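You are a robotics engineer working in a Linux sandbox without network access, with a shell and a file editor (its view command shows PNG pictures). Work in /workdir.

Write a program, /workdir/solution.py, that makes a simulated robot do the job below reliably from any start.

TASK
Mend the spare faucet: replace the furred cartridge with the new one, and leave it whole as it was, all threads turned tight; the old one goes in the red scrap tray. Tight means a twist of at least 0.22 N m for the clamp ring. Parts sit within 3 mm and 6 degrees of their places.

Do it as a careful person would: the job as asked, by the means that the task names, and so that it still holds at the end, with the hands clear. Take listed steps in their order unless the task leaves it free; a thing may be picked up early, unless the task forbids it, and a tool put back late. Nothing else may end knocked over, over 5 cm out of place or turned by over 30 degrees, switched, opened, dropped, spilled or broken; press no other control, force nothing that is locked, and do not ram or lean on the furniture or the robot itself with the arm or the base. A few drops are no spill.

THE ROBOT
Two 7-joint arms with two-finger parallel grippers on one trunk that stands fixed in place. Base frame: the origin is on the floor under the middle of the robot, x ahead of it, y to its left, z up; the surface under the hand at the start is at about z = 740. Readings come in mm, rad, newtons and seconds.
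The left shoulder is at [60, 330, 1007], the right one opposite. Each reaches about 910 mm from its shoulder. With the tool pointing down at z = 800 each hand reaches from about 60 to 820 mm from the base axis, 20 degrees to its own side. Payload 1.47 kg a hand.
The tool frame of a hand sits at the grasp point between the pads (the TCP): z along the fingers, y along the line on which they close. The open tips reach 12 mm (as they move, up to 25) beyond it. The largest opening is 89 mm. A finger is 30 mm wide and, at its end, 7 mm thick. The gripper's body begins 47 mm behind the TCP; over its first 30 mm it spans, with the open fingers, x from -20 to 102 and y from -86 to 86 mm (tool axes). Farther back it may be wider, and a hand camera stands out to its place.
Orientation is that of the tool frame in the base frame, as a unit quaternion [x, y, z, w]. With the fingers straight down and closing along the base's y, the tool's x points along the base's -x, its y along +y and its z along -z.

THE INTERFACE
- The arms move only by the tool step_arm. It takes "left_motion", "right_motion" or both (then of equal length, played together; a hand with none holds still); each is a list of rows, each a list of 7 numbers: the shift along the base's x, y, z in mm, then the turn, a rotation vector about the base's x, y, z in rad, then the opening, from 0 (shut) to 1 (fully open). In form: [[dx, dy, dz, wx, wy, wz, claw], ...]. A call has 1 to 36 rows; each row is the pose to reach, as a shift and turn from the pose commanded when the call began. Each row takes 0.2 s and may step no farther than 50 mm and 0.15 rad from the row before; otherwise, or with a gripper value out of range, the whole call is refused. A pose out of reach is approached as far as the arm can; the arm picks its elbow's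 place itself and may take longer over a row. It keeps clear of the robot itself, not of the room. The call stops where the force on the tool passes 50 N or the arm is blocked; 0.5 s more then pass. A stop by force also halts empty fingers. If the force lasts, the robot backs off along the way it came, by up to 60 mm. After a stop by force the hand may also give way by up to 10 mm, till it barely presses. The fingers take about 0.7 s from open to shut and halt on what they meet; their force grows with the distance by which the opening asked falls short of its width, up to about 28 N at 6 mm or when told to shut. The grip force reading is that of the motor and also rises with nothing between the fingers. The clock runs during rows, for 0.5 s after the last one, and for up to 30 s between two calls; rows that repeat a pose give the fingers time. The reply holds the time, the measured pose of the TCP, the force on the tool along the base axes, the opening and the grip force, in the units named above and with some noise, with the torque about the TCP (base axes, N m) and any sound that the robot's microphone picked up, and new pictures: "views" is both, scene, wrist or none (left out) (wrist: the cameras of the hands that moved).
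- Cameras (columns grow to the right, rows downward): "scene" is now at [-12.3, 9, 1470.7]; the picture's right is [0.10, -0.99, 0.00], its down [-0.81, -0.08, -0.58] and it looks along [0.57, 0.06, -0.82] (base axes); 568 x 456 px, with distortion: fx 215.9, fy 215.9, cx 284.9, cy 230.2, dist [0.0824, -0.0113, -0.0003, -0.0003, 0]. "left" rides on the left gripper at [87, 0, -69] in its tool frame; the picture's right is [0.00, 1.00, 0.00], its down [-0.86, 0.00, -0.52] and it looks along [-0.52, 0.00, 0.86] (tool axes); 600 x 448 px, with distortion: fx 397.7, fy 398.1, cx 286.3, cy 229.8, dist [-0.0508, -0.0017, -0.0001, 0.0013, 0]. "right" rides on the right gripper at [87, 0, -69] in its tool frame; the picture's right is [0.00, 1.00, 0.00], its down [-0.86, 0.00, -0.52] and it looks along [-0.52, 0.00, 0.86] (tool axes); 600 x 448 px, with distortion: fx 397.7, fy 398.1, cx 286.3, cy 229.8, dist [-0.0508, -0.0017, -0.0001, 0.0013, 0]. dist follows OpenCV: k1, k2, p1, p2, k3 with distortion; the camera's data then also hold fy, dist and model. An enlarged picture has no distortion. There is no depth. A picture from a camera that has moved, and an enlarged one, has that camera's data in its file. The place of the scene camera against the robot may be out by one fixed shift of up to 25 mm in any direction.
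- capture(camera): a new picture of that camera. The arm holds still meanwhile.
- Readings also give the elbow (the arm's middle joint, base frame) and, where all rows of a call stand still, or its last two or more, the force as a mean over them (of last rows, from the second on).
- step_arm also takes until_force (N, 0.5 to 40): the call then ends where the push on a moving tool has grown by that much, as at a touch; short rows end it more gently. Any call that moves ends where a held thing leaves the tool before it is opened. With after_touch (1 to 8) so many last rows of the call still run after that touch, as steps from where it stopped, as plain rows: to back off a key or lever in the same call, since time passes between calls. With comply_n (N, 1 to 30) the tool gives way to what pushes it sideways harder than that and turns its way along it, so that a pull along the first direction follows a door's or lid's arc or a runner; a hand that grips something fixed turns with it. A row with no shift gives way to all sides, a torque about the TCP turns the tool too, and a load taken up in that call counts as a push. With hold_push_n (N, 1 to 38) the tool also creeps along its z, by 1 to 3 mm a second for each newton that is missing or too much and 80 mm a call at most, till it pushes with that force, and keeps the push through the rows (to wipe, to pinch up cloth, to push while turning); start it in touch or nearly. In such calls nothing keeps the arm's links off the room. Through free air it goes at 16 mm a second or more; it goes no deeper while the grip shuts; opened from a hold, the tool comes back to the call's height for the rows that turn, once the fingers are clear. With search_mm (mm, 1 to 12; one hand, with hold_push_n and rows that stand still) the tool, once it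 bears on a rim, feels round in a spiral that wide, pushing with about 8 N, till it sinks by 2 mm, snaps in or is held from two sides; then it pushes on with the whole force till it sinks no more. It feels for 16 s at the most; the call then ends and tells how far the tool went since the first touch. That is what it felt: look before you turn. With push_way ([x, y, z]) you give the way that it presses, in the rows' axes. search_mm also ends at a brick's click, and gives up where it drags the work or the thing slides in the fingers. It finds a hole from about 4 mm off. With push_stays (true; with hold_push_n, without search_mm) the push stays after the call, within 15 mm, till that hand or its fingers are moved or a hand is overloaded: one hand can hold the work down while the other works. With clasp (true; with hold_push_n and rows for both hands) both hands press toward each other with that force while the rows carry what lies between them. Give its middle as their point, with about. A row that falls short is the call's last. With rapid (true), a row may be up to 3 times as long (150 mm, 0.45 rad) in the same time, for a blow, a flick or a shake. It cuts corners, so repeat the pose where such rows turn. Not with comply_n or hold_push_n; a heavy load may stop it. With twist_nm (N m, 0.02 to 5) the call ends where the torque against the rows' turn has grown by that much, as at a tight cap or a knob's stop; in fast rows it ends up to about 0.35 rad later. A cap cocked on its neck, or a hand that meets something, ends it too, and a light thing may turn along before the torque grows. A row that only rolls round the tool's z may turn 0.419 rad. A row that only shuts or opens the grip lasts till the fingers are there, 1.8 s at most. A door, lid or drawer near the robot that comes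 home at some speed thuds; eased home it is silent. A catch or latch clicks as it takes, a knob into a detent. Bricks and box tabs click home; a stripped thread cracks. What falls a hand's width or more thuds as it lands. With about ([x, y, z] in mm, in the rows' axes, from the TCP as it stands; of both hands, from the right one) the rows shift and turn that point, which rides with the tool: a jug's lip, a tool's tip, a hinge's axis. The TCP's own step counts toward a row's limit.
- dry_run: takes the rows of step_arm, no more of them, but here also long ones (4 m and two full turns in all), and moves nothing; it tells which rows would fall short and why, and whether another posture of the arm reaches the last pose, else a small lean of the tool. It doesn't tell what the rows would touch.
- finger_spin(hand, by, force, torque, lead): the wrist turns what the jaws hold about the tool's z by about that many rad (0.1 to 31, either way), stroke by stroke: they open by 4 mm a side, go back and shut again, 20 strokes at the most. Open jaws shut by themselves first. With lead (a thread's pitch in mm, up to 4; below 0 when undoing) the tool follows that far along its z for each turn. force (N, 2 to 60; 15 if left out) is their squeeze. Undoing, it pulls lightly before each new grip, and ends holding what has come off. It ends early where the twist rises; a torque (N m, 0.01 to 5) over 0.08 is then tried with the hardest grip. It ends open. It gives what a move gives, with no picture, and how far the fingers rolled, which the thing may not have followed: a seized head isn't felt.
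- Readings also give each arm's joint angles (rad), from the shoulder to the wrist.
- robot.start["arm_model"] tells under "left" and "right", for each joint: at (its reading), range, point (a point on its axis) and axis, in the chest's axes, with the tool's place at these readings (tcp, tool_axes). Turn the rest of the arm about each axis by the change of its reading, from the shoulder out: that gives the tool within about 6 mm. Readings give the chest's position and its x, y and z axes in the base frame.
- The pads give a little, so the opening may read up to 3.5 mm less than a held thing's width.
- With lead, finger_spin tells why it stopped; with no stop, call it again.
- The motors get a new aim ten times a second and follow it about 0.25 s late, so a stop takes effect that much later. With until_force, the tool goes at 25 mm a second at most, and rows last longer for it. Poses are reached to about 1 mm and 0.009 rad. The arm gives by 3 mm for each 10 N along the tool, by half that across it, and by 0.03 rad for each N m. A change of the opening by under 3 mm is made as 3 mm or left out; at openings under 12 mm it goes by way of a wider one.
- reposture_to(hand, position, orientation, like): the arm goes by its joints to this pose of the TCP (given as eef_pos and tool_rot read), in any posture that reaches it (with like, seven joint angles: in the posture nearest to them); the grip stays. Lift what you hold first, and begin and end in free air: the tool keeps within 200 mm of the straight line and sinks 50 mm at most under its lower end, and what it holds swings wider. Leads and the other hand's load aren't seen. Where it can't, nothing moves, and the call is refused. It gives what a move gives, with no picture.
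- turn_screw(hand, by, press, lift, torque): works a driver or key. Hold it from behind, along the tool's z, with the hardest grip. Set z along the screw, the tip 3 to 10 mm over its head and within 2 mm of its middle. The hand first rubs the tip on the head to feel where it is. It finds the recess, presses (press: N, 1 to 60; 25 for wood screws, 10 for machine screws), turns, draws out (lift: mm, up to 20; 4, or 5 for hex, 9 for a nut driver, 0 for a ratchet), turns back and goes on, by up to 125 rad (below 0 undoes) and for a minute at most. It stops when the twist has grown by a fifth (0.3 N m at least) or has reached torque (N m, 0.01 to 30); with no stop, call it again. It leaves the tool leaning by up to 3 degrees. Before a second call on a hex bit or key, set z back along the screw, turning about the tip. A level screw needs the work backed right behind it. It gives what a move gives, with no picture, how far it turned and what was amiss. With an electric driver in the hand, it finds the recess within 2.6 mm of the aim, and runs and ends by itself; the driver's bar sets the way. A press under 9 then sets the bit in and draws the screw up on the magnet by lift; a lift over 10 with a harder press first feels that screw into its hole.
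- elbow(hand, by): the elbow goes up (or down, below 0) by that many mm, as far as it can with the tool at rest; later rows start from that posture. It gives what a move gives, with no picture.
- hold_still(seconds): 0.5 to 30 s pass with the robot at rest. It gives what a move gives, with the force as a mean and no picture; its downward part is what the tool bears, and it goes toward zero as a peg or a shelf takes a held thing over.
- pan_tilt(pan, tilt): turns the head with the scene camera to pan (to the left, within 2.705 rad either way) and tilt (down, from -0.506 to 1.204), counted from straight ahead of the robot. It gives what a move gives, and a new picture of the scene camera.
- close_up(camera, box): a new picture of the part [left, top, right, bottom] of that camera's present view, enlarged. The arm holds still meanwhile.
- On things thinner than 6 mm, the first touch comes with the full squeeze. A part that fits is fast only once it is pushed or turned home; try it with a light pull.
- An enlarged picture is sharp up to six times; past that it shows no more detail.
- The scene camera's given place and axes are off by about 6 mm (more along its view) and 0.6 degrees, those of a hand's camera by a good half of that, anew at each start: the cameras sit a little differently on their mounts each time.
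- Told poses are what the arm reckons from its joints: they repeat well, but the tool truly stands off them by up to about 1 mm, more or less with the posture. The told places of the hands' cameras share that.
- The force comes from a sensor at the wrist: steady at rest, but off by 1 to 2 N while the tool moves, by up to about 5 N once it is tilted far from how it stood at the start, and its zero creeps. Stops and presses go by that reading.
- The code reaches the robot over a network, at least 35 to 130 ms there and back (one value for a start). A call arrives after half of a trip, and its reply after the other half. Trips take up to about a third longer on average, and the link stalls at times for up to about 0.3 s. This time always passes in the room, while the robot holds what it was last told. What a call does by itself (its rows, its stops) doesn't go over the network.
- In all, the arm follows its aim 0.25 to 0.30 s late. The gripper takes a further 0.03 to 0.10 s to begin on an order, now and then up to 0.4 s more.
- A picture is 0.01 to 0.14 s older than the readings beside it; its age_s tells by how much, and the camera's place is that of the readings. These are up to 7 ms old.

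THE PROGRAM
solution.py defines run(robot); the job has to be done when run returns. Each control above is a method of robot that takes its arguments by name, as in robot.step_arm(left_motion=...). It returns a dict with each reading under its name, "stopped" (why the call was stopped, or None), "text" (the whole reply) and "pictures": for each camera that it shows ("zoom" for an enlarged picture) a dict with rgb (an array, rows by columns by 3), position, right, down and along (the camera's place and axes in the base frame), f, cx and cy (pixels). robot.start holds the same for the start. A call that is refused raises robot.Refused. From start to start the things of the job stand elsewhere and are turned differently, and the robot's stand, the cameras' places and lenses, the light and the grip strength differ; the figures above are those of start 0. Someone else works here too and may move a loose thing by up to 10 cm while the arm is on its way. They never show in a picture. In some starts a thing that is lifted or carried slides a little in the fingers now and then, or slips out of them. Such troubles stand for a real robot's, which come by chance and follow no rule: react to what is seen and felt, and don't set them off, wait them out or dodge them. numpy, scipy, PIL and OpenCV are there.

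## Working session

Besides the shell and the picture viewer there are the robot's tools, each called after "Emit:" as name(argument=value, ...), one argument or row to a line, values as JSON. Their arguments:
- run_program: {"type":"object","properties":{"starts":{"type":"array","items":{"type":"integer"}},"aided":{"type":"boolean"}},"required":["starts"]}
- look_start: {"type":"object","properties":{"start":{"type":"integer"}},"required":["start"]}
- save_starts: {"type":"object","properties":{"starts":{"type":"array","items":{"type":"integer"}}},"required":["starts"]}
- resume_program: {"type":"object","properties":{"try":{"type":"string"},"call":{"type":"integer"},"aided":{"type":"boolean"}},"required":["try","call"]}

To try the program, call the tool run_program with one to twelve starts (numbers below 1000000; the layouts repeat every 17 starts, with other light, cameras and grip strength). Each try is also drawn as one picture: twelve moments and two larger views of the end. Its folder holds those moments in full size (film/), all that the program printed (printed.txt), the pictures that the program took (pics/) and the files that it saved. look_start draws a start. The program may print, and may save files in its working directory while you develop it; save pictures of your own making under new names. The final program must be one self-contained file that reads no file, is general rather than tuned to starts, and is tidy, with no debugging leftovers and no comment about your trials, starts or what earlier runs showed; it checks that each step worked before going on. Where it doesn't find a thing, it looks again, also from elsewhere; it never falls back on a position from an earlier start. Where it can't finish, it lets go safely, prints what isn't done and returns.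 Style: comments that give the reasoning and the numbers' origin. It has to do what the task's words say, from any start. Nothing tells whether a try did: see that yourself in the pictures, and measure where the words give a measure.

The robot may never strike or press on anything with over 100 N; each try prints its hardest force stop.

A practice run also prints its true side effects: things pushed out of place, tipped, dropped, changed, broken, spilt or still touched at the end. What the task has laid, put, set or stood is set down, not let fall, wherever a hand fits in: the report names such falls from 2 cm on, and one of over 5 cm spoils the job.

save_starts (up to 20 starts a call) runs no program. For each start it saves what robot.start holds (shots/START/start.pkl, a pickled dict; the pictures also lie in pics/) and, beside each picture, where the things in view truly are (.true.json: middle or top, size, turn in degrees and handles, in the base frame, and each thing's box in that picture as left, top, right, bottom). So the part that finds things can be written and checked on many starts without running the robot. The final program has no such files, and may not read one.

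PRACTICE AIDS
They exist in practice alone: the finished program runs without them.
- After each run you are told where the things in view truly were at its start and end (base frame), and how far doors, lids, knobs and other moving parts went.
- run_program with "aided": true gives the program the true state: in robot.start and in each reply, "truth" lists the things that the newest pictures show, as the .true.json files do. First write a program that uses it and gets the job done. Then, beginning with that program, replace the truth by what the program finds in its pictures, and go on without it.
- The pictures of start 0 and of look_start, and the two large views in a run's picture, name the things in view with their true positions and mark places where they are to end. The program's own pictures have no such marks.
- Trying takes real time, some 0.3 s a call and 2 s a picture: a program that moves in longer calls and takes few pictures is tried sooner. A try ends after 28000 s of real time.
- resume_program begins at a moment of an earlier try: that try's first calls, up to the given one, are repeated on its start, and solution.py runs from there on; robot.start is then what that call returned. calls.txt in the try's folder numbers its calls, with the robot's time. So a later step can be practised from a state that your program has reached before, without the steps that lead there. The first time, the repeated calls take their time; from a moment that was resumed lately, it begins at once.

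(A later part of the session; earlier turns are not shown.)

```bash
cd /workdir && cat src/e_hand.py
```

```text
# ------------------------------------------------------------------------------------------ things

ON_FOOT, ON_TOP, ON_SIDE = AXES, turn(np.pi * X), turn(np.pi / 2 * Y)
# On its side, the lever's arm slopes down from the 19 mm hub to its 9 mm half width in 85 mm: by 7 degrees.
LEVER_RESTS = (ON_FOOT, ON_TOP) + tuple(turn(7 * DEG * Y) @ turn(side * np.pi / 2 * X) for side in (-1, 1))
RED, BRASS, BLUE = 2, 16, 112  # hues, of 180


@dataclass(eq=False)
class Thing:
    name: str
    shape: Shape
    hue: int = None          # None for grey things and chrome
    rests: tuple = (ON_FOOT,)  # the ways in which it can lie on a table
    pose: Pose = None        # where it was last seen, if it should still be there
    spot: np.ndarray = None  # where to begin a search for it

    @property
    def focus(self):
        """The middle, in its own frame, and the radius of what a close look has to show."""
        return self.shape.middle, self.shape.radius + 12

    @property
    def leanings(self):
        """The ways in which it can lean against something."""
        return ()

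    def resting(self, R, spot):
        """Its pose with these axes, its middle over a spot and its lowest point on it."""
        return Pose(spot - (*(R @ self.shape.middle)[:2], (self.shape.cloud @ R[2]).min()), R)

    def turned(self, pose, pitch):
        """A pose in all the ways that it can face, with its far end going round in steps of about a pitch."""
        if self.shape.round and abs(pose.R[2, 2]) > 0.99:
            return [pose]
        return [pose.moved(spin=angle * Z, about=self.shape.middle)
                for angle in spread(0, 2 * np.pi, 1.3 * pitch / self.shape.radius)[1:]]

    def headings(self, hand):
        """Two to look along, as from one side it may be hidden or melt into its ground."""
        return [hand.usual, -hand.usual]

    def lookalikes(self, pose):
        """Other poses that may be taken for this one."""
        return []

    def has_colour(self, view, pose):
        # Over half of a coloured thing's picture has its hue; chrome mirrors a little of the colours round it.
        share = view.share_of(self.hue, self.shape, pose)
        return share < 0.3 if self.hue is None else share > 0.25

    def is_in(self, view, sighting):
        """Chance scatters the weight by 0.4; eight times that allows for the many poses that are compared."""
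        return sighting.weight > 3.2 and self.has_colour(view, sighting.pose)


class Faucet(Thing):
    """The body with those parts that are known to be home."""

    def build(self, parts):
        self.parts, self.shape = list(parts), BODY
        for part in parts:
            self.shape = self.shape.topped(part.shape, part.seat)
            part.pose = None

    @property
    def focus(self):
        return (self.shape.cloud[:, 2].max() - 20) * Z, 55

    def has_colour(self, view, pose):
        return True

    def overhangs(self, points):
        """Whether the spout is over any of these points, or within 5 mm of that."""
        x, y, z = self.pose.inverse(points).T
        (_, _, outlet), (tip, side, _) = BODY.boxes[1]
        return np.any((x > 0) & (x < tip + 5) & (np.abs(y) < side + 5) & (z < outlet))

    def seats(self, part):
        """Whether a part is down on its seat, be it fastened or not."""
        off = self.pose.moved(part.seat * Z).inverse @ part.pose
        return apart(off.p, (0, 0)) < 5 and abs(off.p[2]) < part.proud + 3 and off.tilt < 10 * DEG


@dataclass(eq=False)
class Part(Thing):
    taker: str = "right"  # the hand that brings it to where it is to end
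    width: float = 0     # between the fingers, in the grasp by which it is mounted
    tips: float = 2      # height of the finger tips over its foot in that grasp
    handles: list = ()   # where else it can be held; the first of them leaves room for that grasp
    seat: float = 0      # height of its foot over the faucet's, when it is home
    proud: float = 0     # how far over that it comes to rest before it is fastened
    pitch: float = 0     # of its thread, if it has one
    press: float = None  # the opening at which the finger tips press it home, if it snaps on

    @property
    def leanings(self):
        if self.shape.round:
            return tuple(turn(angle * DEG * Y) for angle in (30, 60, 120, 150))
        return tuple(turn(-35 * DEG * Y) @ rest for rest in self.rests)  # the heavy hub stays down

    def grasp(self, heading=0.0):
        """The tool's pose in the part's frame for the grasp by which it is mounted."""
        return Pose((self.tips + tip_reach(self.width)) * Z, facing(heading))

    def aim(self, R):
        """The best heading for taking it, if it matters: the camera has to be out of the way of what follows."""
        if self.shape.round:
            return bearing(R[:, 2]) if abs(R[2, 2]) < 0.75 else None
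        return bearing(R[:, 0] if R[2, 2] > 0.75 else -R[:, 0])

    def headings(self, hand):
        if self.shape.round or abs(self.pose.R[2, 2]) > 0.75:
            return super().headings(hand)
        # On its side, the lever shows best face on, or as nearly so as the wrist can turn.
        ways, easiest = [facing(bearing(side * self.pose.R[:, 2])) for side in (-1, 1)], hand.easiest(facing(0))
        return [np.clip(hand.wound(R), easiest - 2.6, easiest + 2.6) for R in ways]

    def lookalikes(self, pose):
        """The lever's hub looks much the same whichever way the arm points; its slope is set by how it rests."""
        swivelled = [] if self.shape.round else [pose @ Pose(R=turn(angle * Z)) for angle in spread(12, 348, 3) * DEG]
        return [other for other in swivelled if abs(other.R[2, 0] - pose.R[2, 0]) < 0.1]

    def levelled(self, R):
        """These axes tipped into the nearest way of resting."""
        ups = [rest[2] for rest in self.rests]
        if self.shape.round:
            ups = [np.hypot(*up[:2]) * level(bearing(R[2])) + up[2] * Z for up in ups]
        return turn(swing(R @ max(ups, key=lambda up: up @ R[2]), Z)) @ R

    def tipped(self, pose, most, step):
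        """A pose with those that lean from it by up to so many degrees."""
        leans = spread(-most, most, step)
        return [pose.moved(spin=spin * DEG, about=self.shape.middle)
                for spin in grid(leans, leans, [0]) if np.linalg.norm(spin) <= 1.15 * most]

    def grasps(self, usual):
        """Tool poses that take it as it lies, each with the width between the fingers and a cost."""
        cloud, aim = self.pose(self.shape.cloud), self.aim(self.pose.R)
        # The tips go well past a handle, which leaves some hold if the part slides; the fingers are 71 mm long.
        deepest = max(cloud[:, 2].min() + 1, cloud[:, 2].max() - 65)
        points = [((x, y, max(z - 12, deepest)), 200 if k else 100)
                  for k, (x, y, z) in enumerate(self.pose(self.handles))]
        if self.pose.R[2, 2] > 0.75:
            points.append((self.pose(self.tips * Z), 0))
        for (point, cost), off in product(points, spread(-180, 180, 15 if aim is None else 90)[1:] * DEG):
            upright = Pose(point, facing(off + (usual if aim is None else aim)))
            x, y, z = upright.inverse(cloud).T
            between = y[(np.abs(x) < 15) & (z < 0)]
            width, crosswise = np.ptp(between), aim is not None and abs(np.sin(off)) > 0.5
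            for lean in spread(-36, 36, 18) * DEG if width < 89 - 10 else ():
                # A leaning finger dips a corner, 15 mm from its middle.
                tips = upright @ Pose((0, between.min() + width / 2, -15 * abs(np.sin(lean))), turn(lean * Y))
                awkward = 150 * crosswise + 15 * abs(off) + 220 * abs(lean)
                yield tips @ Pose(-tip_reach(width) * Z), width, cost + awkward


# ------------------------------------------------------------------------------------------- hands

POSTURE = [0.0, -0.65, -0.3, 2.2, -0.2, 1.55, -1.8]  # of an arm at home, with the elbow up


class Link:
    """The robot, with its latest readings."""

    def __init__(self, robot):
        self.robot, self.now = robot, robot.start
        self.snapped = False

    def __call__(self, control, **arguments):
        try:
            reply = getattr(self.robot, control)(**arguments)
        except self.robot.Refused as refusal:
            raise Setback(f"the robot refused: {refusal}") from refusal
        if "left_eef_pos" in reply:
            self.now = reply
        self.snapped |= any(line.startswith("heard") and "snap" in line for line in reply["text"].splitlines())
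        return reply


class Hand:
    def __init__(self, link, side):
        self.link, self.side = link, side
        self.sign = 1 if side == "left" else -1
        self.shoulder = np.add(link.now["chest position"], link.now["arm_model"][side]["point"][0])
        self.usual = self.sign * np.pi / 2  # a heading with the wrist well within its range
        self.home = Pose(self.shoulder + (270, self.sign * 150, 75), facing(self.usual))  # out of the head's view
        self.claw, self.spare = 1.0, 0  # the opening asked for, and by how much there is room to open from a grip
        self.part, self.held = None, None  # what it holds, and that part's pose in the tool frame
        self.lens = View(link.now["pictures"][side])
        self.mount = self.pose.inverse @ self.lens.camera
        self.correction = Pose()
        self.doubt = 10.0  # mm by which the camera's told place may be out, until it is calibrated

    def reading(self, name):
        return self.link.now[f"{self.side}_{name}"]

    @property
    def pose(self):
        return Pose(self.reading("eef_pos"), Rotation.from_quat(self.reading("tool_rot")).as_matrix())

    @property
    def opening(self):
        return self.reading("gripper_width")

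    @property
    def wrist(self):
        return self.reading("joint angles")[6]

    @property
    def heading(self):
        """Counted through whole turns: the last joint reads about -2.5 rad at heading 0."""
        rough = self.sign * (self.wrist + 2.5)
        return rough + wrap(attitude(self.pose.R)[0] - rough)

    def easiest(self, R):
        """The heading with the last joint in the middle of its range; it is 1 rad more with the fingers level."""
        return self.sign * (2.5 + max(self.sign * -attitude(R)[1][0], 0) / (np.pi / 2))

    def wound(self, R):
        """The heading of these tool axes as the wrist would take it: within half a turn of the easiest."""
        return self.easiest(R) + wrap(attitude(R)[0] - self.easiest(R))

    def strain(self, R):
        return abs(self.wound(R) - self.easiest(R))

    def overreach(self, point, fingers=-Z):
        """How far a point is out of reach, at its height. The arm is 648 long up to the wrist, less a margin."""
        # The wrist is 247 behind the TCP and 76 off the tool's axis, at best on the shoulder's side.
        arm = point - 247 * fingers - self.shoulder
        aside = arm - np.multiply.outer(arm @ fingers, fingers)
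        arm = arm - 76 * aside / (np.linalg.norm(aside, axis=-1, keepdims=True) + 1e-9)
        return apart(arm, (0, 0)) - np.sqrt(np.maximum(635 ** 2 - arm[..., 2] ** 2, 0))

    def reaches(self, pose):
        """The last joint's range is 3.05 rad either way; the rest of it is left for the arm's own posture."""
        return self.overreach(pose.p, pose.R[:, 2]) < 0 and self.strain(pose.R) < 2.65

    def drawn_in(self, pose):
        """A pose, moved toward the shoulder at its height if it is out of reach."""
        return pose.moved(-max(self.overreach(pose.p, pose.R[:, 2]), 0) * level(bearing(pose.p - self.shoulder)))

    def cloud(self, *openings):
        """Points of the hand in the tool frame, with the fingers at each of these openings."""
        return np.vstack([finger_cloud(round(opening))[::3] for opening in openings] + [PALM])

    def path(self, goal, step):
        """Poses on the straight way to the goal, as far as in reach, with the wrist going round the way it can."""
        start = self.pose
        first, first_tip, last, tip = self.heading, attitude(start.R)[1], self.wound(goal.R), attitude(goal.R)[1]
        angle = abs(last - first) + np.linalg.norm(tip - first_tip)
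        count = int(max(np.linalg.norm(goal.p - start.p) / step, angle / 0.14)) + 1  # a row may turn by 0.15
        return [self.drawn_in(Pose(start.p + s * (goal.p - start.p),
                                   turn(first_tip + s * (tip - first_tip)) @ facing(first + s * (last - first))))
                for s in np.arange(1, count + 1) / count]

    def play(self, steps, **options):
        """Runs rows of shift and turn. Tells whether one of the options' stops ended them."""
        rows = [[*map(float, step), self.claw] for step in steps]
        stopped = self.link("step_arm", **{self.side + "_motion": rows}, **options)["stopped"] or ""
        if self.part and ("left the tool" in stopped or self.opening < 2):
            part, self.part = self.part, None
            part.spot = (self.pose @ self.held)(part.shape.middle)
            raise Setback(f"the {part.name} slipped out of the fingers")
        if stopped and not options:
            raise Setback(f"the {self.side} hand was stopped: {stopped}")
        return bool(stopped)

    def move(self, goal, step=40, **options):
        """Goes straight to a pose, in rows of so many mm. Tells whether one of the options' stops ended it."""
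        for _ in range(8):
            start, poses = self.pose, self.path(goal, step)
            count = 20 if abs(self.wound(goal.R) - self.heading) > 1.5 else 36  # under half a turn a call
            if self.play([np.r_[pose.p - start.p, Rotation.from_matrix(pose.R @ start.R.T).as_rotvec()]
                          for pose in poses[:count]], **options):
                return True
            # Rows count from the pose last asked for, which lies deeper after pressing: what is left is made up for.
            if len(poses) <= count and np.linalg.norm(self.pose.p - poses[-1].p) < 3:
                return False
        raise Setback(f"the {self.side} arm falls short")

    def feel(self, goal):
        """Goes to a pose until something is touched. A stop takes 0.25 s, which at 10 mm/s adds about 8 N."""
        return self.move(goal, 2, until_force=3.5)

    def back_off(self):
        self.move(self.pose @ Pose(-60 * Z), 5, until_force=20)

    def straighten(self):
        """Rows leave the elbow free to drift, so it is brought back before a joint runs out of its range."""
        if abs(self.reading("joint angles")[2] - POSTURE[2]) > 0.35:
            self.link("reposture_to", hand=self.side, position=self.reading("eef_pos"),
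                      orientation=self.reading("tool_rot"), like=POSTURE)

    def spin(self, angle, rise=0.0, step=0.4, **options):
        """Rolls about the upright, anticlockwise from above."""
        count = int(abs(angle) / step) + 1
        return self.play([(0, 0, rise * s, 0, 0, angle * s) for s in np.arange(1, count + 1) / count], **options)

    def open(self, opening):
        self.part, self.claw = None, float(min(opening / 89, 1))
        self.play(np.zeros((2, 6)))

    def grip(self, width):
        self.claw = 0.0
        self.play(np.zeros((3, 6)))
        if not max(width - 6, 2) < self.opening < width + 3:  # the pads give by up to 3.5 mm
            raise Setback(f"the fingers shut to {self.opening:.0f} mm instead of {width:.0f}")

    def look(self, point, radius):
        """An enlarged picture of a ball round this point."""
        self.lens.camera = self.pose @ self.mount
        half = max(radius * self.lens.scale(point), 38) * np.array([4 / 3, 1])  # sharp up to six times
        half = np.minimum(half, self.lens.size / 2)
        centre = self.lens.project(point).clip(half, self.lens.size - half)
        box = [int(round(edge)) for edge in (*(centre - half), *(centre + half))]
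        return View(self.link("close_up", camera=self.side, box=box)["pictures"]["zoom"], self.correction)
```

```bash
cd /workdir && sed -n 1,230p src/g_work.py
```

```text
# ---------------------------------------------------------------------------------------- handling

CLEAR = 20    # mm kept round and under a travelling hand and its part
SPARE = 22    # by which the fingers open wider than a part
LIFTED = 205  # height of the TCP over the table at which an empty hand clears the whole faucet


def headroom(cloud, pose, relief):
    points = pose(cloud)
    return (points[:, 2] - relief[cells_of(points)]).min()


class Handler:
    """Finds, takes, carries and sets down things on the table round the faucet."""

    def __init__(self, robot):
        self.link = Link(robot)
        self.left, self.right = self.hands = Hand(self.link, "left"), Hand(self.link, "right")
        self.bench = Bench(self.link)
        self.faucet = Faucet("faucet", BODY)
        self.leaflet = Thing("leaflet", LEAFLET)
        self.things = [self.faucet, self.leaflet]
        self.setbacks = 0  # in the present step
        self.random = np.random.default_rng(0)

    def whim(self, count=None):
        """A random cost, so that after a setback the same choice isn't made again."""
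        return self.random.uniform(0, 40 * self.setbacks, count)

    def other(self, hand):
        return self.right if hand is self.left else self.left

    # ---- moving

    def relief(self, margin, without=None, clutter=0):
        """Heights of the known things, grown by a margin; other things on the table count as so high."""
        heights = np.where(self.bench.free, 0, clutter).astype(np.float32) + np.float32(self.bench.level)
        for thing in self.things:
            if thing.pose and thing is not without:
                points = thing.pose(thing.shape.cloud)
                np.maximum.at(heights, cells_of(points), points[:, 2])
        return cv2.dilate(heights, cv2.getStructuringElement(cv2.MORPH_ELLIPSE, (2 * (margin // CELL) + 1,) * 2))

    def travel(self, hand, goal):
        """Up, across and down to a pose, or to as low over it as is clear. Parts are carried low."""
        if goal is not hand.home:
            self.go_home(self.other(hand))
        relief, cloud = self.relief(CLEAR, clutter=30), hand.cloud(hand.opening)  # the trays are at most 30 high
        if hand.part:
            cloud = np.vstack([cloud, hand.held(hand.part.shape.cloud)])

        def lowest(pose):
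            return pose.p[2] + CLEAR - headroom(cloud, pose, relief)

        start = hand.pose
        cruise = max(map(lowest, [start] + hand.path(goal, 15)))
        if not hand.part and apart(start.p, goal.p) > 60:  # the faucet may not stand where it was seen
            cruise = max(cruise, self.bench.level + LIFTED)
        over, end = (goal.at_height(max(goal.p[2], z)) for z in (cruise, lowest(goal)))
        if start.p[2] < cruise - 2:
            hand.move(start.at_height(cruise), 10 if hand.part else 25)
        hand.move(over, 22 if hand.part else 40)
        if end.p[2] < over.p[2] - 2:
            if not hand.part:
                hand.move(end, 25)
            elif hand.move(end, 5, until_force=5):
                raise Setback(f"something is in the way under the {hand.part.name}")

    def go_home(self, *hands):
        for hand in hands:
            if apart(hand.pose.p, hand.home.p) > 20:
                self.travel(hand, hand.home)
                hand.straighten()

    def hover(self, hand, pose):
        """Brings an open hand, or one with a part, as near to a pose as it can, to look from there."""
        if not hand.part and hand.claw < 1:
            self.travel(hand, hand.pose)
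            hand.open(89)
        self.travel(hand, hand.drawn_in(pose))

    def view_table(self, anchor=None):
        self.go_home(*self.hands)
        self.bench.look(anchor)
        poses = self.bench.poses_of(LEAFLET, spread(-40, 40, 2.5) * DEG)  # it faces the reader
        self.leaflet.pose = poses[0] if poses else None

    # ---- finding

    def look(self, hand, thing, point, radius):
        """A picture for finding a thing in, with all else that is known to be there noted."""
        view = hand.look(point, radius)
        poses = {other: other.pose for other in self.things}
        for each in self.hands:
            view.hide(each.pose(finger_cloud(round(each.opening))))
            if each.part:
                poses[each.part] = each.pose @ each.held
        for other, pose in poses.items():
            if pose and other is not thing:
                view.hide(pose(other.shape.cloud))
        return view

    def sight(self, view, thing, pose, side, depth, lean=0):
        """Measures a thing from a rough pose, which may be out by so much across and along the view, and in lean."""
        shape, ground = thing.shape, self.bench.level
        if not isinstance(thing, Part):
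            return settle(view, shape, [pose], side, depth, Z)
        middle, R = pose(shape.middle), thing.levelled(pose.R)
        flat, ray = Pose(middle - R @ shape.middle, R), middle - view.camera.p
        height = flat(shape.cloud)[:, 2].min() - ground
        # Most often a part lies flat, and on the table. The less a fit is free, the less reflections can mislead it.
        fits = [(0, settle(view, shape, thing.tipped(pose, lean, 8), side, depth, AXES)),
                (1, settle(view, shape, [flat], side, depth, Z))]
        if height < 25:
            fits.append((1.5, settle(view, shape, [flat.moved(-ray * height / ray[2])], side + 2, 0, Z)))
        return max(((favour + seen.weight - max(ground - 2 - seen.pose(shape.cloud)[:, 2].min(), 0), seen)
                    for favour, seen in fits), key=lambda judged: judged[0])[1]

    def swivel(self, view, thing, sighting):
        """Turns a sighting of the lever round its hub if the arm's own lines clearly speak for another direction."""
        for pose in peaks(view, ARM, thing.lookalikes(sighting.pose), disc(2, 2), 2, 1):
            rival = self.sight(view, thing, pose, 2, 2)
            old, new = (fit(view, ARM, each.pose, (X, Y), Z).weight for each in (sighting, rival))
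            if new > old + 1:  # chance scatters a weight by 0.4
                return rival
        return sighting

    def may_lie(self, hand, thing, pose):
        """Nothing lies in the table, in another thing, or behind the leaflet, whose print can suggest anything."""
        points = pose(thing.shape.cloud[::5])
        if self.leaflet.pose:
            x, y, z = self.leaflet.pose.inverse(pose(thing.shape.middle))
            if x > z * np.tan(CARD_LEAN) - 12 and abs(y) < 220:
                return False
        sunk = sum(other.shape.contains(other.pose.inverse(points)).mean()
                   for other in self.things if other.pose and other is not thing)
        return points[:, 2].min() > self.bench.level - 20 - hand.doubt and sunk < 0.25

    def nearer(self, hand, point):
        """This hand, unless it can't reach down to a point and the other is free to do better."""
        other = self.other(hand)
        low = np.r_[point[:2], self.bench.level + 100]
        return other if not hand.part and hand.overreach(low) > max(other.overreach(low), 0) else hand

    def confirm(self, thing, hand):
        """Measures a thing from close by. Tells whether it is at rest about where it was expected."""
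        hand = self.nearer(hand, thing.pose.p)
        focus, radius = thing.focus
        for heading in thing.headings(hand):
            point = np.r_[thing.pose(focus)[:2], thing.pose(thing.shape.cloud)[:, 2].max() + max(60, 0.85 * radius)]
            # The camera stands behind the TCP and looks forward: from 35 mm farther on it sees under a held part.
            self.hover(hand, Pose(point + 35 * bool(hand.part) * level(heading), facing(heading)))
            for _ in range(4):  # until it is seen twice in the same place
                before, thing.spot = thing.pose, thing.pose(thing.shape.middle)
                view = self.look(hand, thing, before(focus), radius + hand.doubt)
                sighting = self.swivel(view, thing, self.sight(view, thing, before, 8 + hand.doubt, 6 + hand.doubt))
                if not thing.is_in(view, sighting) or not self.may_lie(hand, thing, sighting.pose):
                    break
                thing.pose = sighting.pose
                if np.linalg.norm(thing.pose(focus) - before(focus)) < max(3, radius / 20):
                    if not isinstance(thing, Part):  # the table's height is known better than it can be seen
                        thing.pose = thing.pose.at_height(self.bench.level)
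                    return True
        thing.pose = None
        return False

    def guesses(self, view, thing, spot, radius, pitch):
        """Rough poses of a thing within a radius of a spot: the best for each way of lying, and on the faucet."""
        shape, pitch, spot = thing.shape, max(pitch, thing.shape.radius / 18), np.r_[spot[:2], self.bench.level]
        for rest in thing.rests + thing.leanings:
            poses = thing.turned(thing.resting(rest, spot), pitch)
            found = peaks(view, shape, poses, disc(radius, pitch), pitch, 20)
            yield from [pose for pose in found if thing.has_colour(view, pose)][:3 if shape.round else 6]
        if isinstance(thing, Part) and apart(spot, self.faucet.pose.p) < radius + 30:
            seat = self.faucet.pose.moved(thing.seat * Z)
            heights = spread(0, self.faucet.shape.cloud[:, 2].max() + 4 - thing.seat, 4)
            yield from peaks(view, shape, [seat, *thing.lookalikes(seat)], disc(6, 3, heights), 3, 3)
            if shape.round:  # it may hang askew on the stem or stick in the bore's mouth
                yield from peaks(view, shape, thing.tipped(seat, 60, 12), disc(27, 3, heights), 3, 6)

    def search(self, thing, hand, spot, quarters):
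        """Looks round a spot, facing so many quarter turns outward, and then at the likeliest places enlarged."""
        hand = self.nearer(hand, spot)
        spot, heading = np.r_[spot[:2], self.bench.level], quarters * hand.usual
        # From this height the middle of the picture lies 75 mm ahead of the TCP, and the fingers hide its far corners.
        height = LIFTED + 80 * isinstance(thing, Faucet)
        self.hover(hand, Pose(spot + height * Z - 25 * level(heading), facing(heading)))
        shape, wide = thing.shape, self.look(hand, thing, spot, 300)
        rough = [self.sight(wide, thing, pose, 4, 14) for pose in self.guesses(wide, thing, spot, 130, 4)]
        rough = [sighting.pose for sighting in sorted(rough, key=lambda s: -s.weight)
                 if sighting.weight > 0.5 and self.may_lie(hand, thing, sighting.pose)]
        for rank in range(3):
            if not rough:
                break
            place = rough[0](shape.middle)
            view = self.look(hand, thing, place, shape.radius + 25)
            seen = [self.sight(view, thing, pose, 4, 12, lean=16)
                    for pose in rough if apart(pose(shape.middle), place) < 30]
            if rank == 0 and not thing.is_in(view, weightiest(seen)):  # the place may be right and the pose wrong
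                seen += [self.sight(view, thing, pose, 4, 12) for pose in self.guesses(view, thing, place, 30, 3)]
            best = weightiest(seen)
            if thing.is_in(view, best) and self.may_lie(hand, thing, best.pose):
                thing.pose = best.pose
                return True
            rough = [pose for pose in rough if apart(pose(shape.middle), place) >= 30]
        return False

    def lookouts(self, thing):
        """Spots and headings to search at: where it was, where the scene camera points, then all the table."""
        if thing.spot is not None:
            yield from product([thing.spot], (1, -1))
            if not any(hand.part for hand in self.hands):
                self.view_table()
        for spot in self.bench.hints(thing)[:4]:
            if not any(other.pose and apart(other.pose(other.shape.middle), spot) < 25 for other in self.things):
                yield from product([spot], (1, 2))
        in_reach = np.any([hand.overreach(CELLS + self.bench.level * Z) < 0 for hand in self.hands], axis=0)
        spots = self.bench.places(in_reach, 150)
        last = spots.mean(axis=0) if thing.spot is None else thing.spot
        for spot in sorted(spots, key=lambda spot: apart(spot, last)):
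            yield spot, (-1, 2, 1)[self.setbacks % 3]

    def find(self, thing, hand):
        """Makes sure where a thing is, with this hand if it reaches."""
        if thing.pose and self.confirm(thing, hand):
            return
        if isinstance(thing, Part):  # it may have fallen on the faucet, or have been moved with it
            self.find(self.faucet, self.right)
```

```bash
cd /workdir && sed -n 231,441p src/g_work.py
```

```text
        for spot, quarters in self.lookouts(thing):
            if self.search(thing, hand, spot, quarters) and self.confirm(thing, hand):
                return
        raise Setback(f"the {thing.name} is nowhere to be seen")

    def measure(self, hand, onlooker=None):
        """Finds how the part sits in the fingers, where it may have slid and tipped. Tells whether it was seen."""
        part, tool = hand.part, hand.pose
        pose = tool @ hand.held
        view = self.look(onlooker or hand, part, pose(part.shape.middle), part.shape.radius + 20)
        pads = hand.held.inverse(15 * Z)
        poses = [pose.moved(spin=tool.R @ (0, tip, roll), about=pads) for tip in spread(-24, 24, 4) * DEG
                 for roll in ([0] if part.shape.round else spread(-9, 9, 3) * DEG)]
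        shifts = grid(spread(-12, 12, 2), (-1, 1), spread(-6, 34, 2)) @ tool.R.T
        guesses = [pose] + peaks(view, part.shape, poses, shifts, 2, 5)
        best = weightiest(settle(view, part.shape, [guess], 2, 3, AXES) for guess in guesses)
        seen = part.is_in(view, best) and best.count > 2.5 * part.shape.radius  # else the fingers hide its bulk
        if seen:
            hand.held = tool.inverse @ best.pose
        return seen

    # ---- taking and setting down

    def roomier(self, part, relief):
        """A shift of up to 50 mm that takes a part away from what is round it, and onto the free top if it can."""
        bench, cloud, axis = self.bench, part.pose(part.shape.cloud[::20]), part.pose.R[:, 2]
        # On its round side it would roll away from under the fingers, unless it is drawn along its axis.
        shifts = disc(50, 10) if abs(axis[2]) > 0.5 else np.outer(spread(-50, 50, 10), level(bearing(axis)))
        gaps = room(bench.table & (relief < cloud[:, 2].min() + 5))
        on_the_way = [cells_of(cloud + share * shifts[:, None]) for share in (0.3, 0.6, 1)]
        gains = sum(gaps[cells].min(axis=1) for cells in on_the_way) + 60 * bench.free[on_the_way[-1]].mean(axis=1)
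        return shifts[np.argmax(gains + self.whim(len(shifts)) / 10)]

    def drag(self, hand, part):
        """Presses the shut fingers on a part's top, leaning away from what stands near, and draws it into the open."""
        near, wide = self.relief(3, without=part), self.relief(CLEAR, without=part)
        cloud, shift, shut, choices = part.pose(part.shape.cloud), self.roomier(part, near), hand.cloud(0), []
        top = cloud[cloud[:, 2] > cloud[:, 2].max() - 0.5].mean(axis=0)
        for heading, lean in product(spread(0, 2 * np.pi, 30 * DEG), disc(45, 15) * DEG):
            R = turn(lean) @ facing(heading)
            tips = finger_cloud(0) @ R.T
            pose = Pose(top - tips[tips[:, 2] < tips[:, 2].min() + 1].mean(axis=0), R)
            if all(hand.reaches(each) and headroom(shut, each, near) > 2 for each in (pose, pose.moved(shift))):
                cramped = max(-headroom(PALM, pose, wide), 0)
                choices.append((cramped + 50 * np.linalg.norm(lean) + self.whim() / 4, pose))
        if choices:
            pose = min(choices, key=lambda choice: choice[0])[1]
            self.travel(hand, hand.pose)
            hand.open(0)
            self.travel(hand, pose)
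            if hand.feel(pose.moved(-6 * Z)) and hand.pose.p[2] < pose.p[2] + 6:
                # A light push is enough, as the pads hold better on the part than the part does on the table.
                hand.play(np.outer(spread(0, 1, 0.07)[1:], np.r_[shift, 0, 0, 0]), hold_push_n=5, push_way=[0, 0, -1])
                part.pose = part.pose.moved(shift)
            hand.back_off()

    def grip(self, hand, part):
        """Shuts the fingers on a part that has just been found, by the best grasp that there is room for.

        Where there is none, it makes room for the next attempt.
        """
        relief, choices = self.relief(3, without=part), []
        for pose, width, cost in part.grasps(hand.usual):
            for spare in (SPARE, SPARE / 2) if hand.reaches(pose) else ():
                lack = max(2 - headroom(hand.cloud(width + SPARE / 2, width + spare), pose, relief), 0)
                if lack < 5:
                    choices.append((cost + 15 * lack - 4 * spare + self.whim(), pose.moved(lack * Z), width, spare))
        if not choices:
            self.drag(hand, part)
            raise Setback(f"there was no room for the fingers at the {part.name}")
        choices.sort(key=lambda choice: choice[0])
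        if hand is self.right and part.pose.tilt > np.pi / 4:  # the left hand will have to get at it too
            choices = [(cost, pose, width, spare) for cost, pose, width, spare in choices[:30]
                       if any(self.meetings(part, pose.inverse @ part.pose, width))] or choices
        _, pose, width, hand.spare = choices[0]
        self.travel(hand, pose)
        hand.open(width + hand.spare)
        seen, part.pose = part.pose, None  # if the grasp fails, it was moved or wrongly seen, and has to be sought anew
        if hand.feel(pose):  # a low rim beside the part still leaves enough of it between the fingers
            if hand.pose.p[2] > pose.p[2] + 8:
                raise Setback(f"the fingers met something on the way to the {part.name}")
            hand.move(hand.pose.moved(3 * Z))
        hand.grip(width)
        part.pose = seen

    def draw_out(self, hand, part):
        """Slides a gripped part out from under the spout, by the shortest way that the fingers can go."""
        relief, fingers = self.relief(3, without=part), hand.cloud(hand.opening)
        for shift in sorted(disc(100, 5), key=np.linalg.norm):
            way = [hand.pose.moved(share * shift + Z) for share in (0.3, 0.6, 1)]
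            if (not self.faucet.overhangs(part.pose(part.shape.cloud) + shift)
                    and all(headroom(fingers, pose, relief) > -2 for pose in way)):
                if hand.move(way[-1], 3, until_force=6):
                    break
                part.pose = part.pose.moved(shift + Z)
                return
        raise Setback(f"the {part.name} doesn't come out from under the spout")

    def lift(self, hand, part):
        """Lifts a gripped part straight up; the snaps let go at about 10 N."""
        hand.part, hand.held = part, hand.pose.inverse @ part.pose
        pose, part.pose = part.pose, None
        if hand.move(hand.pose.moved(20 * Z), 4, until_force=25):
            hand.part, part.pose = None, pose
            raise Setback(f"the {part.name} doesn't come up")

    def free_spot(self, hand, R):
        """Where to park the held part with these axes: near the faucet, far from the edge, with room to take it."""
        bench, part, relief = self.bench, hand.part, self.relief(CELL) - self.bench.level
        spots, resting = bench.places(bench.free, 10), part.resting(R, np.zeros(3))
        under = cells_of(spots[:, None] + resting(part.shape.cloud[::50]))
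        # Open fingers take up 35 mm beside a part, of which the free top leaves out 10. From 25 mm over the
        # TCP on, the hand takes up 110. Each need has 10 mm added, as a slight lack costs little.
        needs = [(45, relief < 1), (35, bench.free), (120, relief < (resting @ hand.held.inverse).p[2] + 25)]
        lacks = [need - room(mask)[under].min(axis=1) for need, mask in needs]
        lacks += [each.overreach(spots + LIFTED * Z) + 20
                  for each in self.hands if each.side in (hand.side, part.taker)]
        lacks += [(180 - room(bench.table)[cells_of(spots)]) / 5]  # a lesser need: room for a fallen part to roll
        costs = 0.6 * (np.maximum(lacks, 0) ** 2).sum(axis=0) + 0.4 * apart(spots, self.faucet.spot)
        return spots[np.argmin(costs + self.whim(len(spots)))]

    def axes_to_rest(self, hand, aim):
        """The held part's axes in the nearest way of resting, turned to that aim if it has one."""
        R = hand.part.levelled(facing(hand.usual) @ hand.held.R)
        return R if hand.part.aim(R) is None else turn((aim - hand.part.aim(R)) * Z) @ R

    def bring(self, hand, place):
        """Carries the part over place(), the pose it is to have, and measures it there.

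        Returns the tool's pose for that place, and whether the part was seen in the fingers.
        """
        self.travel(hand, place() @ hand.held.inverse)
        seen = self.measure(hand)
        goal = place() @ hand.held.inverse
        self.travel(hand, goal)
        return goal, seen

    def release(self, hand):
        part = hand.part
        part.pose = hand.pose @ hand.held
        hand.open(hand.opening + hand.spare)
        hand.move(hand.pose.moved(30 * Z), 10)

    def set_down(self, hand, spot=None):
        """Sets the part down on a spot, or on a free one, turned so that the right hand can take it again."""
        part, aim = hand.part, self.right.usual
        spot = self.free_spot(hand, self.axes_to_rest(hand, aim)) if spot is None else spot
        goal, seen = self.bring(hand, lambda: part.resting(self.axes_to_rest(hand, aim), spot))
        # A leaning finger's corner may reach a few mm lower than the part, and then touches first.
        goal = goal.moved(max(spot[2] - goal(finger_cloud(round(hand.opening)))[:, 2].min(), 0) * Z)
        if not hand.feel(goal.moved(-15 * Z)) or hand.pose.p[2] > goal.p[2] + (5 if seen else 25):
            raise Setback(f"the {part.name} didn't touch down where it should")
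        self.release(hand)

    def meetings(self, part, held, width):
        """Ways to pass on a part that the right hand holds so: a cost, that hand's pose, and the left one's grasp."""
        giver, taker = self.right, self.left
        # Both arms reach this with the fingers level, over the faucet's top and away from the table's edge.
        place = (np.clip(self.faucet.spot[0] - 70, 450, 550), 40, self.bench.level + 285)
        around = cKDTree(held.inverse(giver.cloud(width, width + SPARE)))
        for heading in spread(0, 2 * np.pi, 15 * DEG) if part.shape.round else (0, np.pi):
            grasp = part.grasp(heading)
            gap = around.query(grasp(taker.cloud(part.width, part.width + SPARE)), distance_upper_bound=10)[0].min()
            for roll in spread(0, 2 * np.pi, 15 * DEG) if gap > 3 else ():
                taking = Pose(place, turn(-np.pi / 2 * X) @ facing(roll))
                offer = taking @ Pose(R=grasp.R.T) @ held.inverse
                strain = max(giver.strain(offer.R), taker.strain(taking.R))
                if strain < 2.8 and offer.R[:, 2] @ (0, 1, -1) > 0.85:  # the right hand points left or down
                    clear = offer @ Pose(-60 * Z)  # it has to reach as far as it backs off
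                    shift = giver.drawn_in(clear).p - clear.p
                    cost = max(strain, 2) - 0.05 * min(gap, 10) + np.linalg.norm(shift) / 100
                    yield cost + self.whim() / 200, offer.moved(shift), grasp

    def hand_over(self):
        """Passes the right hand's part to the left, which takes it as if it stood upright, if there is a way."""
        giver, taker, part = self.right, self.left, self.right.part
        self.travel(giver, giver.pose)
        self.measure(giver)
        plans = list(self.meetings(part, giver.held, giver.opening))
        if not plans:
            return False
        _, offer, grasp = min(plans, key=lambda plan: plan[0])
        self.travel(giver, offer)
        self.measure(giver)
        taker.spare = SPARE
        taker.open(part.width + SPARE)
        taker.move(giver.pose @ giver.held @ grasp @ Pose(-70 * Z), 30)
        self.measure(giver, onlooker=taker)
        goal = giver.pose @ giver.held @ grasp
        taker.move(goal @ Pose(-60 * Z), 10)
        if taker.feel(goal):
            raise Setback(f"the left hand met something on the way to the {part.name}")
        taker.grip(part.width)
        held = taker.pose.inverse @ giver.pose @ giver.held
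        giver.open(giver.opening + SPARE)
        taker.part, taker.held = part, held
        giver.back_off()
        return True

    def regroup(self):
        """After a setback: frees the hands, parks what they hold, and looks at the table afresh."""
        for hand in sorted(self.hands, key=lambda hand: bool(hand.part)):
            if not hand.part and hand.claw == 0:
                hand.open(hand.opening + SPARE / 2)
            if apart(hand.pose.p, hand.home.p) > 20:
                hand.back_off()
            if hand.part:
                self.measure(hand)  # it may have tipped in the fingers, and now reach lower
                self.bench.free &= apart(CELLS, hand.pose.p) > 40  # something unknown may have been put there
                self.set_down(hand)
        self.view_table()
```

```bash
cd /workdir && cat src/h_job.py
```

```text
# ----------------------------------------------------------------------------------------- the job

class Repair(Handler):
    def __init__(self, robot):
        super().__init__(robot)
        # Seats and resting heights were measured by touch. The cartridge is held by its neck, over the bore's rim.
        cartridge = dict(shape=CARTRIDGE, rests=(ON_FOOT, ON_SIDE), width=25, tips=38, seat=66,
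                         handles=[(0, 0, 17), (0, 0, 4), (0, 0, 53)])
        any_way = (ON_FOOT, ON_TOP, ON_SIDE)
        self.old = Part("furred cartridge", hue=BRASS, taker="left", **cartridge)
        self.new = Part("new cartridge", hue=BLUE, **cartridge)
        self.ring = Part("clamp ring", RING, BRASS, any_way, width=47, seat=90, proud=4, pitch=1.5,
                         handles=[(0, 0, 8)])
        self.dome = Part("dome cover", DOME, None, any_way, width=54, seat=88, proud=1.5, press=31,
                         handles=[(0, 0, 10)])
        self.lever = Part("lever", LEVER, None, LEVER_RESTS, width=38, seat=124, proud=1, press=0,
                          handles=[(56, 0, 22), (0, 0, 14), (0, 0, 2), (38, 0, 22), (76, 0, 22)])
        self.tray = Thing("scrap tray", TRAY, RED)
        self.things += [self.old, self.new, self.ring, self.dome, self.lever, self.tray]
        self.faucet.build([self.old, self.ring, self.dome, self.lever])

    def steps(self):
        parts = (self.lever, self.dome, self.ring)
        return ([("find the faucet", self.survey),
                 ("find the scrap tray", partial(self.find, self.tray, self.left)),
                 ("find the new cartridge", partial(self.find, self.new, self.right))]
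                + [(f"take off the {part.name}", partial(self.take_off, part)) for part in (*parts, self.old)]
                + [("put the furred cartridge in the scrap tray", self.scrap)]
                + [(f"fit the {part.name}", partial(self.mount, part)) for part in (self.new, *parts[::-1])]
                + [("see that the furred cartridge is still in the tray", self.scrap),
                   ("take the hands away", partial(self.go_home, *self.hands))])

    def insist(self, step):
        """Every step begins by looking at how things stand, so after a setback it can simply be begun again."""
        for self.setbacks in range(8):
            try:
                if self.setbacks:
                    self.link("hold_still", seconds=2)  # what has fallen comes to rest
                    self.regroup()
                step()
                return True
            except Exception as setback:  # of any kind, as a useless picture may leave nothing to compute with
                print("Setback:", setback)
        return False

    def let_go(self):
        """Leaves the hands empty and clear. At worst a part is set down where it is, unless it could fall."""
        if not self.insist(self.regroup):
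            for hand in self.hands:
                with suppress(Setback):
                    over_table = room(self.bench.table)[cells_of(hand.pose.p)] > 50
                    if not hand.part or over_table and hand.feel(hand.pose.at_height(self.bench.level)):
                        hand.open(hand.opening + SPARE)
                        hand.back_off()

    # ---- getting to know the place

    def survey(self):
        self.view_table()
        self.find(self.faucet, self.right)
        self.touch_table()
        self.calibrate_right()
        self.find(self.faucet, self.right)
        self.calibrate_left()
        self.view_table(anchor=self.faucet)

    def touch_table(self):
        hand, bench = self.right, self.bench
        spots = bench.places(bench.free, 10)
        gaps = np.minimum(room(bench.free), room(self.relief(CELL) < bench.level + 50) - 70)[cells_of(spots)]
        spot = spots[np.argmax(np.minimum(gaps, 80) - np.maximum(hand.overreach(spots) + 50, 0)
                               - 0.05 * apart(spots, self.faucet.spot) + self.whim(len(spots)))]
        goal = Pose(spot + tip_reach(0) * Z, facing(hand.usual))
        self.travel(hand, goal.moved(30 * Z))
        hand.open(0)
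        if not hand.feel(goal.moved(-25 * Z)):
            raise Setback("the table isn't where it was expected")
        # The arm gives by 0.3 mm for each newton.
        bench.level = hand.pose.p[2] - tip_reach(0) + 0.3 * hand.reading("ft_force")[2]
        self.faucet.pose = self.faucet.pose.at_height(bench.level)

    def sight_lever(self, hand, pose):
        """The lever on the faucet, as an uncalibrated camera sees it from this pose of the hand."""
        self.hover(hand, pose)
        lever = self.faucet.pose.moved(self.lever.seat * Z)
        view = self.look(hand, self.faucet, lever(LEVER.middle), 65)
        sighting = settle(view, LEVER, [lever], 2 * hand.doubt, hand.doubt + 4, Z)
        if not self.lever.is_in(view, sighting):
            raise Setback("the lever isn't on the faucet where it was seen")
        return view, sighting.pose

    def calibrate_right(self):
        """Views from opposite sides show the camera's shift, views from near and far its turn."""
        hand, top = self.right, self.faucet.pose(self.faucet.shape.cloud[:, 2].max() * Z)
        views = [(0, (0, 0, 60)), (0, (50, 20, 150)), (np.pi, (-40, 25, 150)), (np.pi, (0, 0, 60))]
        seen = [self.sight_lever(hand, Pose(top + shift, facing(hand.usual + about))) for about, shift in views]
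        correction, misfit = camera_correction(*zip(*seen), self.bench.level + self.lever.seat)
        if misfit > 0.7:  # a sighting is good to 0.4 mm
            raise Setback("the views of the lever don't agree")
        hand.correction, hand.doubt = correction, 0

    def calibrate_left(self):
        """The left hand needs less precision; one look at the lever, whose place is now known, will do."""
        hand, lever = self.left, self.faucet.pose((self.lever.seat * Z))
        view, seen = self.sight_lever(hand, Pose(lever + (-20, 90, 100), facing(-hand.usual)))
        hand.correction, hand.doubt = hand.correction.moved((lever - seen.p) @ view.told.R), 0

    # ---- taking apart

    def regrip(self, ring, centre, wrist):
        """Takes the ring afresh, about its axis, with the last joint at this angle."""
        hand = self.right
        hand.open(ring.width + 17)
        hand.spin(hand.wrist - wrist)
        hand.move(Pose(centre, facing(hand.heading)))
        hand.grip(ring.width)

    def unscrew(self, ring):
        """Turns the gripped ring in strokes over the wrist's range until a light pull lifts it."""
        hand, rise = self.right, ring.pitch * 4.9 / (2 * np.pi)
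        for _ in range(8):  # the thread has about three turns, which take four strokes
            if not hand.move(hand.pose.moved(8 * Z), 1, until_force=5):
                ring.pose = ring.pose.moved(8 * Z)
                return
            self.regrip(ring, ring.pose(ring.grasp().p), 2.4)
            if hand.spin(4.9, rise, 0.3, twist_nm=0.9):
                raise Setback("the clamp ring doesn't turn")
            ring.pose = ring.pose.moved(rise * Z)
        raise Setback("the clamp ring doesn't come off")

    def take(self, hand, part):
        """Finds a part and takes it up, with this hand if it reaches. Returns the hand that has it."""
        self.find(part, hand)
        hand = self.nearer(hand, part.pose(part.shape.middle))
        self.grip(hand, part)
        if part.pitch and self.faucet.seats(part):
            self.unscrew(part)
        if self.faucet.overhangs(part.pose(part.shape.cloud)):
            self.draw_out(hand, part)
        self.lift(hand, part)
        return hand

    def take_off(self, part):
        if part in self.faucet.parts:
            self.find(self.faucet, self.right)
            self.faucet.build(self.faucet.parts[:-1])
            part.pose = self.faucet.pose.moved(part.seat * Z)
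        self.set_down(self.take(self.right, part))

    def fetch(self, hand, part, suits):
        """Ends with the part in this hand in a way that suits; each round that doesn't leaves it better placed."""
        for _ in range(5):
            holder = self.take(hand, part)
            if holder is hand and suits():
                return
            if holder is hand and (hand.pose @ hand.held).tilt > np.pi / 4 and self.hand_over():
                holder = self.left
            self.set_down(holder)
        raise Setback(f"no good hold was found on the {part.name}")

    def scrapped(self):
        """Looks whether the furred cartridge is in the tray, nearer to its floor than to its 30 mm rim."""
        self.find(self.tray, self.left)
        self.find(self.old, self.left)
        x, y, z = self.tray.pose.inverse(self.old.pose(CARTRIDGE.cloud)).T
        return abs(x.mean()) < 60 and abs(y.mean()) < 70 and z.min() < 15

    def scrap(self):
        if not self.scrapped():
            self.fetch(self.left, self.old, lambda: True)
            self.set_down(self.left, self.tray.pose(4 * Z))
            if not self.scrapped():
                raise Setback("the furred cartridge isn't in the tray")

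    # ---- building up

    def holds_well(self):
        """Whether the right hand has its part about in the grasp by which it is mounted."""
        hand = self.right
        grasp = hand.held.inverse
        straight = hand.part.shape.round or abs(attitude(grasp.R)[0]) < 20 * DEG
        return straight and grasp.R[2, 2] < -np.cos(12 * DEG) and apart(grasp(15 * Z), (0, 0)) < 8

    def insert(self, part):
        """Lowers the held part onto its seat and lets go of it."""
        hand, faucet = self.right, self.faucet
        self.travel(hand, hand.pose)
        self.find(faucet, hand)
        seat = faucet.pose((part.seat + part.proud) * Z)
        goal, seen = self.bring(hand, lambda: Pose(seat, self.axes_to_rest(hand, faucet.pose.yaw)))
        if not seen or not self.holds_well():
            raise Setback(f"the {part.name} has shifted in the fingers")
        self.link.snapped = False
        if not hand.feel(goal.moved(-6 * Z)):
            raise Setback(f"the {part.name} met no seat")

        def held_up():
            """Heights are seen to 2 mm, and a rim holds a part up by 5 mm or more."""
            return (hand.pose @ hand.held).p[2] > seat[2] + 3.5

        if held_up():  # it may only have slid in the fingers; feeling round with a seated part would drag the faucet
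            self.measure(hand)
        if held_up():  # the clearances are 0.5 to 1.5 mm
            hand.play(np.zeros((3, 6)), hold_push_n=8, search_mm=3, push_way=[0, 0, -1])
        if held_up():
            raise Setback(f"the {part.name} doesn't go down to its seat")
        part.pose = hand.pose @ hand.held
        hand.open(part.width + SPARE)

    def tighten(self, ring):
        """Screws the ring down until the twist rises, then by small steps to well over the 0.22 N m asked for."""
        hand = self.right
        centre = self.faucet.pose((ring.seat + ring.proud) * Z) + ring.grasp().p
        drop = ring.pitch * 4.4 / (2 * np.pi)
        for stroke in range(9):
            self.regrip(ring, centre - min(stroke * drop, ring.proud - 1) * Z, -2.4)
            if hand.spin(-4.4, -drop - 1, 0.2, twist_nm=0.15):  # 1 mm more presses it into the thread with 3 N
                firm = 0
                for _ in range(12):
                    hand.spin(-0.04)
                    firm += hand.reading("torque")[2] > 0.38  # a reading is good to 0.1, so two are wanted
                    if firm == 2:
                        hand.open(ring.width + 17)
                        return
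        raise Setback("the clamp ring doesn't get tight")

    def press(self, part):
        """Presses a part home with the finger tips on its top, as it would slide through a grip."""
        hand = self.right
        top = part.seat + part.proud + part.shape.cloud[:, 2].max()
        goal = Pose(self.faucet.pose((top + tip_reach(part.press)) * Z), facing(hand.heading))
        hand.move(goal.moved(8 * Z), 10)
        hand.open(part.press)
        if not hand.feel(goal.moved(-8 * Z)):
            raise Setback(f"the {part.name} isn't there to be pressed")
        for force in (26, 32):  # push fits take up to 24 N
            if not self.link.snapped:
                hand.play(np.zeros((10, 6)), hold_push_n=force)
        hand.back_off()
        if not self.link.snapped:
            raise Setback(f"the {part.name} wasn't heard to snap on")

    def inspect(self, part):
        """Checks a part against its seat, with some margin to the 6 degrees that are allowed."""
        part.pose = seat = self.faucet.pose.moved(part.seat * Z)
        self.find(part, self.right)
        off = seat.inverse @ part.pose
        if np.linalg.norm(off.p) > 3 or off.tilt > 5 * DEG or not part.shape.round and abs(off.yaw) > 3.5 * DEG:
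            raise Setback(f"the {part.name} doesn't sit right")

    def mount(self, part):
        self.fetch(self.right, part, self.holds_well)
        self.insert(part)
        if part.pitch:
            self.tighten(part)
        if part.press is not None:
            self.press(part)
        self.inspect(part)
        self.faucet.build(self.faucet.parts + [part])


def run(robot):
    repair = Repair(robot)
    steps = repair.steps()
    while steps and repair.insist(steps[0][1]):
        del steps[0]
    if steps:
        repair.let_go()
        print("Not done:", "; ".join(name for name, _ in steps))
```

```bash
cd /workdir && cat dev/inj.py; cat dev/t59.py; grep -n -i -B12 -A6 "blocked" runs/072_start97406/log.txt 2>&1 | cut -c1-220 | head -80
```

```text
# ---- development only: lets parts fall in mid-carry, to practise the recovery
_play = Hand.play
_rng = [None]; _drops = {}
def _inj(self, steps, **options):
    steps = np.array(steps, float)
    if _rng[0] is None: _rng[0] = np.random.default_rng(int(abs(self.link.robot.start['right_eef_pos'][0]) * 1000) + SEED)
    g = _rng[0]
    part = self.part
    if part and not options and np.linalg.norm(steps[-1, :3]) > 30 and sum(_drops.values()) < MAXD and _drops.get(part.name, 0) < 2 and part.name in WHICH and g.random() < PROB:
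        k = int(g.integers(0, len(steps)))
        rows = [[*map(float, s), self.claw if i < k else min((self.opening + 14) / 89, 1)] for i, s in enumerate(steps[:k + 2])]
        self.link('step_arm', **{self.side + '_motion': rows})
        self.link('step_arm', **{self.side + '_motion': [[0, 0, 0, 0, 0, 0, 0.0]] * 3})
        _drops[part.name] = _drops.get(part.name, 0) + 1
        if self.opening < 2:
            self.part = None; part.spot = (self.pose @ self.held)(part.shape.middle)
            raise Setback(f"INJECTED drop of the {part.name} at {self.pose.p}")
        _p('injection caught it again'); return False
    return _play(self, steps, **options)
Hand.play = _inj
SEED, MAXD, PROB = 11, 4, 0.22
WHICH = ('lever', 'dome cover', 'clamp ring', 'furred cartridge', 'new cartridge')
import cv2,numpy as np,json,sys,glob,os
run,lo,hi=sys.argv[1],float(sys.argv[2]),float(sys.argv[3])
calls=[l.split() for l in open(f'{run}/calls.txt') if l[0].isdigit()]
cu=[c for c in calls if c[-1]=='close_up']; fs=sorted(glob.glob(f'{run}/pics/*zoom.png'),key=lambda f:int(os.path.basename(f).split('_')[0])); ims=[]
for c,f in zip(cu,fs):
    if lo<=float(c[1])<=hi:
        j=json.load(open(f[:-3]+'json')); print(c[0],c[1],os.path.basename(f),j['position'],np.round(j['along'],2))
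        im=(255*(cv2.resize(cv2.imread(f),(400,300))/255.)**0.75).astype(np.uint8); cv2.putText(im,f'{c[0]} {c[1]}s',(3,16),0,0.6,(0,255,255)); ims.append(im)
while len(ims)%4: ims.append(ims[0]*0)
cv2.imwrite('dev/m.png',np.vstack([np.hstack(ims[k:k+4]) for k in range(0,len(ims),4)]))
print(';'.join(' '.join((c[0],c[1],c[-1][:5])) for c in calls if lo<=float(c[1])<=hi))
13-[112] confirm lever True [677.1 -83.2 865. ] err [ 0.5 -1.2  1. ] tilt 0.0/0 yaw -0.3 q [0.3 0.7 0.1] 0.79/417 cpu 0.9
14-[118] grip right lever at [677.1 -83.2 891.4] hd -89 lean 0 w 37.5 spare 22 cpu 0.1
15-[120]     step_arm ['heard: pop']
16-[120] lift lever [676.8 -83.5 911.9] cpu 0.0
17-[130] measure lever  True tcp-in-part [ 0.3 -0.1 26.2] lean 0.7 err [ 1.  -0.5  1. ] tilt 0.7/0 yaw 0.9 0.64/269 cpu 1.4
18-[138] set_down right at [579.7 113.1 797.4] cpu 1.6
19-[146] confirm faucet True [677.  -83.2 740.7] err [ 0.5 -1.2  0.7] tilt 0.0/0 yaw -0.1 q [0.3 0.8 0.1] 0.61/772 cpu 0.5
20-[147] confirm dome cover True [677.1 -83.1 828.6] err [ 0.1 -1.1  0.1] tilt 0.0/0 q [0.3 0.8 0.1] 0.81/169 cpu 0.2
21-[155] grip right dome cover at [677.4 -82.6 853.4] hd -90 lean 0 w 54.2 spare 22 cpu 0.2
22-[157]     step_arm ['heard: pop']
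23-[157] lift dome cover [677.7 -83.  873. ] cpu 0.0
24-[160] injection caught it again
25:[163]    STOP stopped in row 3 (right hand): the arm was blocked; the commanded pose is now the measured one
26:[163] *** Setback: the right hand was stopped: stopped in row 3 (right hand): the arm was blocked; the commanded pose is now the measured one
27-[168] SLIP dome cover from [674.9 -81.6 901.7] to [676.2 -83.4 941.9] planned [ 2.2  0.7 60. ] call began 9.1 s after lift, lasted 2.5 stopped in row 9 (right hand): the held thing left the tool; the commanded pose is
28-[168] *** Setback: the dome cover slipped out of the fingers
29-[190] confirm faucet True [670.6 -80.2 740.7] err [ 1.  -1.1  0.7] tilt 0.0/0 yaw -0.1 q [0.3 0.8 0.1] 0.52/820 0.57/859 cpu 0.8
30-[192] search dome cover at [675.5 -84. ] 1 True err [ 0.6 -1.3  0.9] tilt 0.0/0 0.86/181 0.86/181 cpu 7.1
31-[200] confirm dome cover True [670.5 -80.4 830.7] err [ 0.5 -1.4  1.2] tilt 0.0/0 q [0.3 0.7 0.1] 0.87/182 cpu 0.1
32-[209] grip right dome cover at [670.4 -80.4 855. ] hd -120 lean 0 w 54.2 spare 22 cpu 0.1
```

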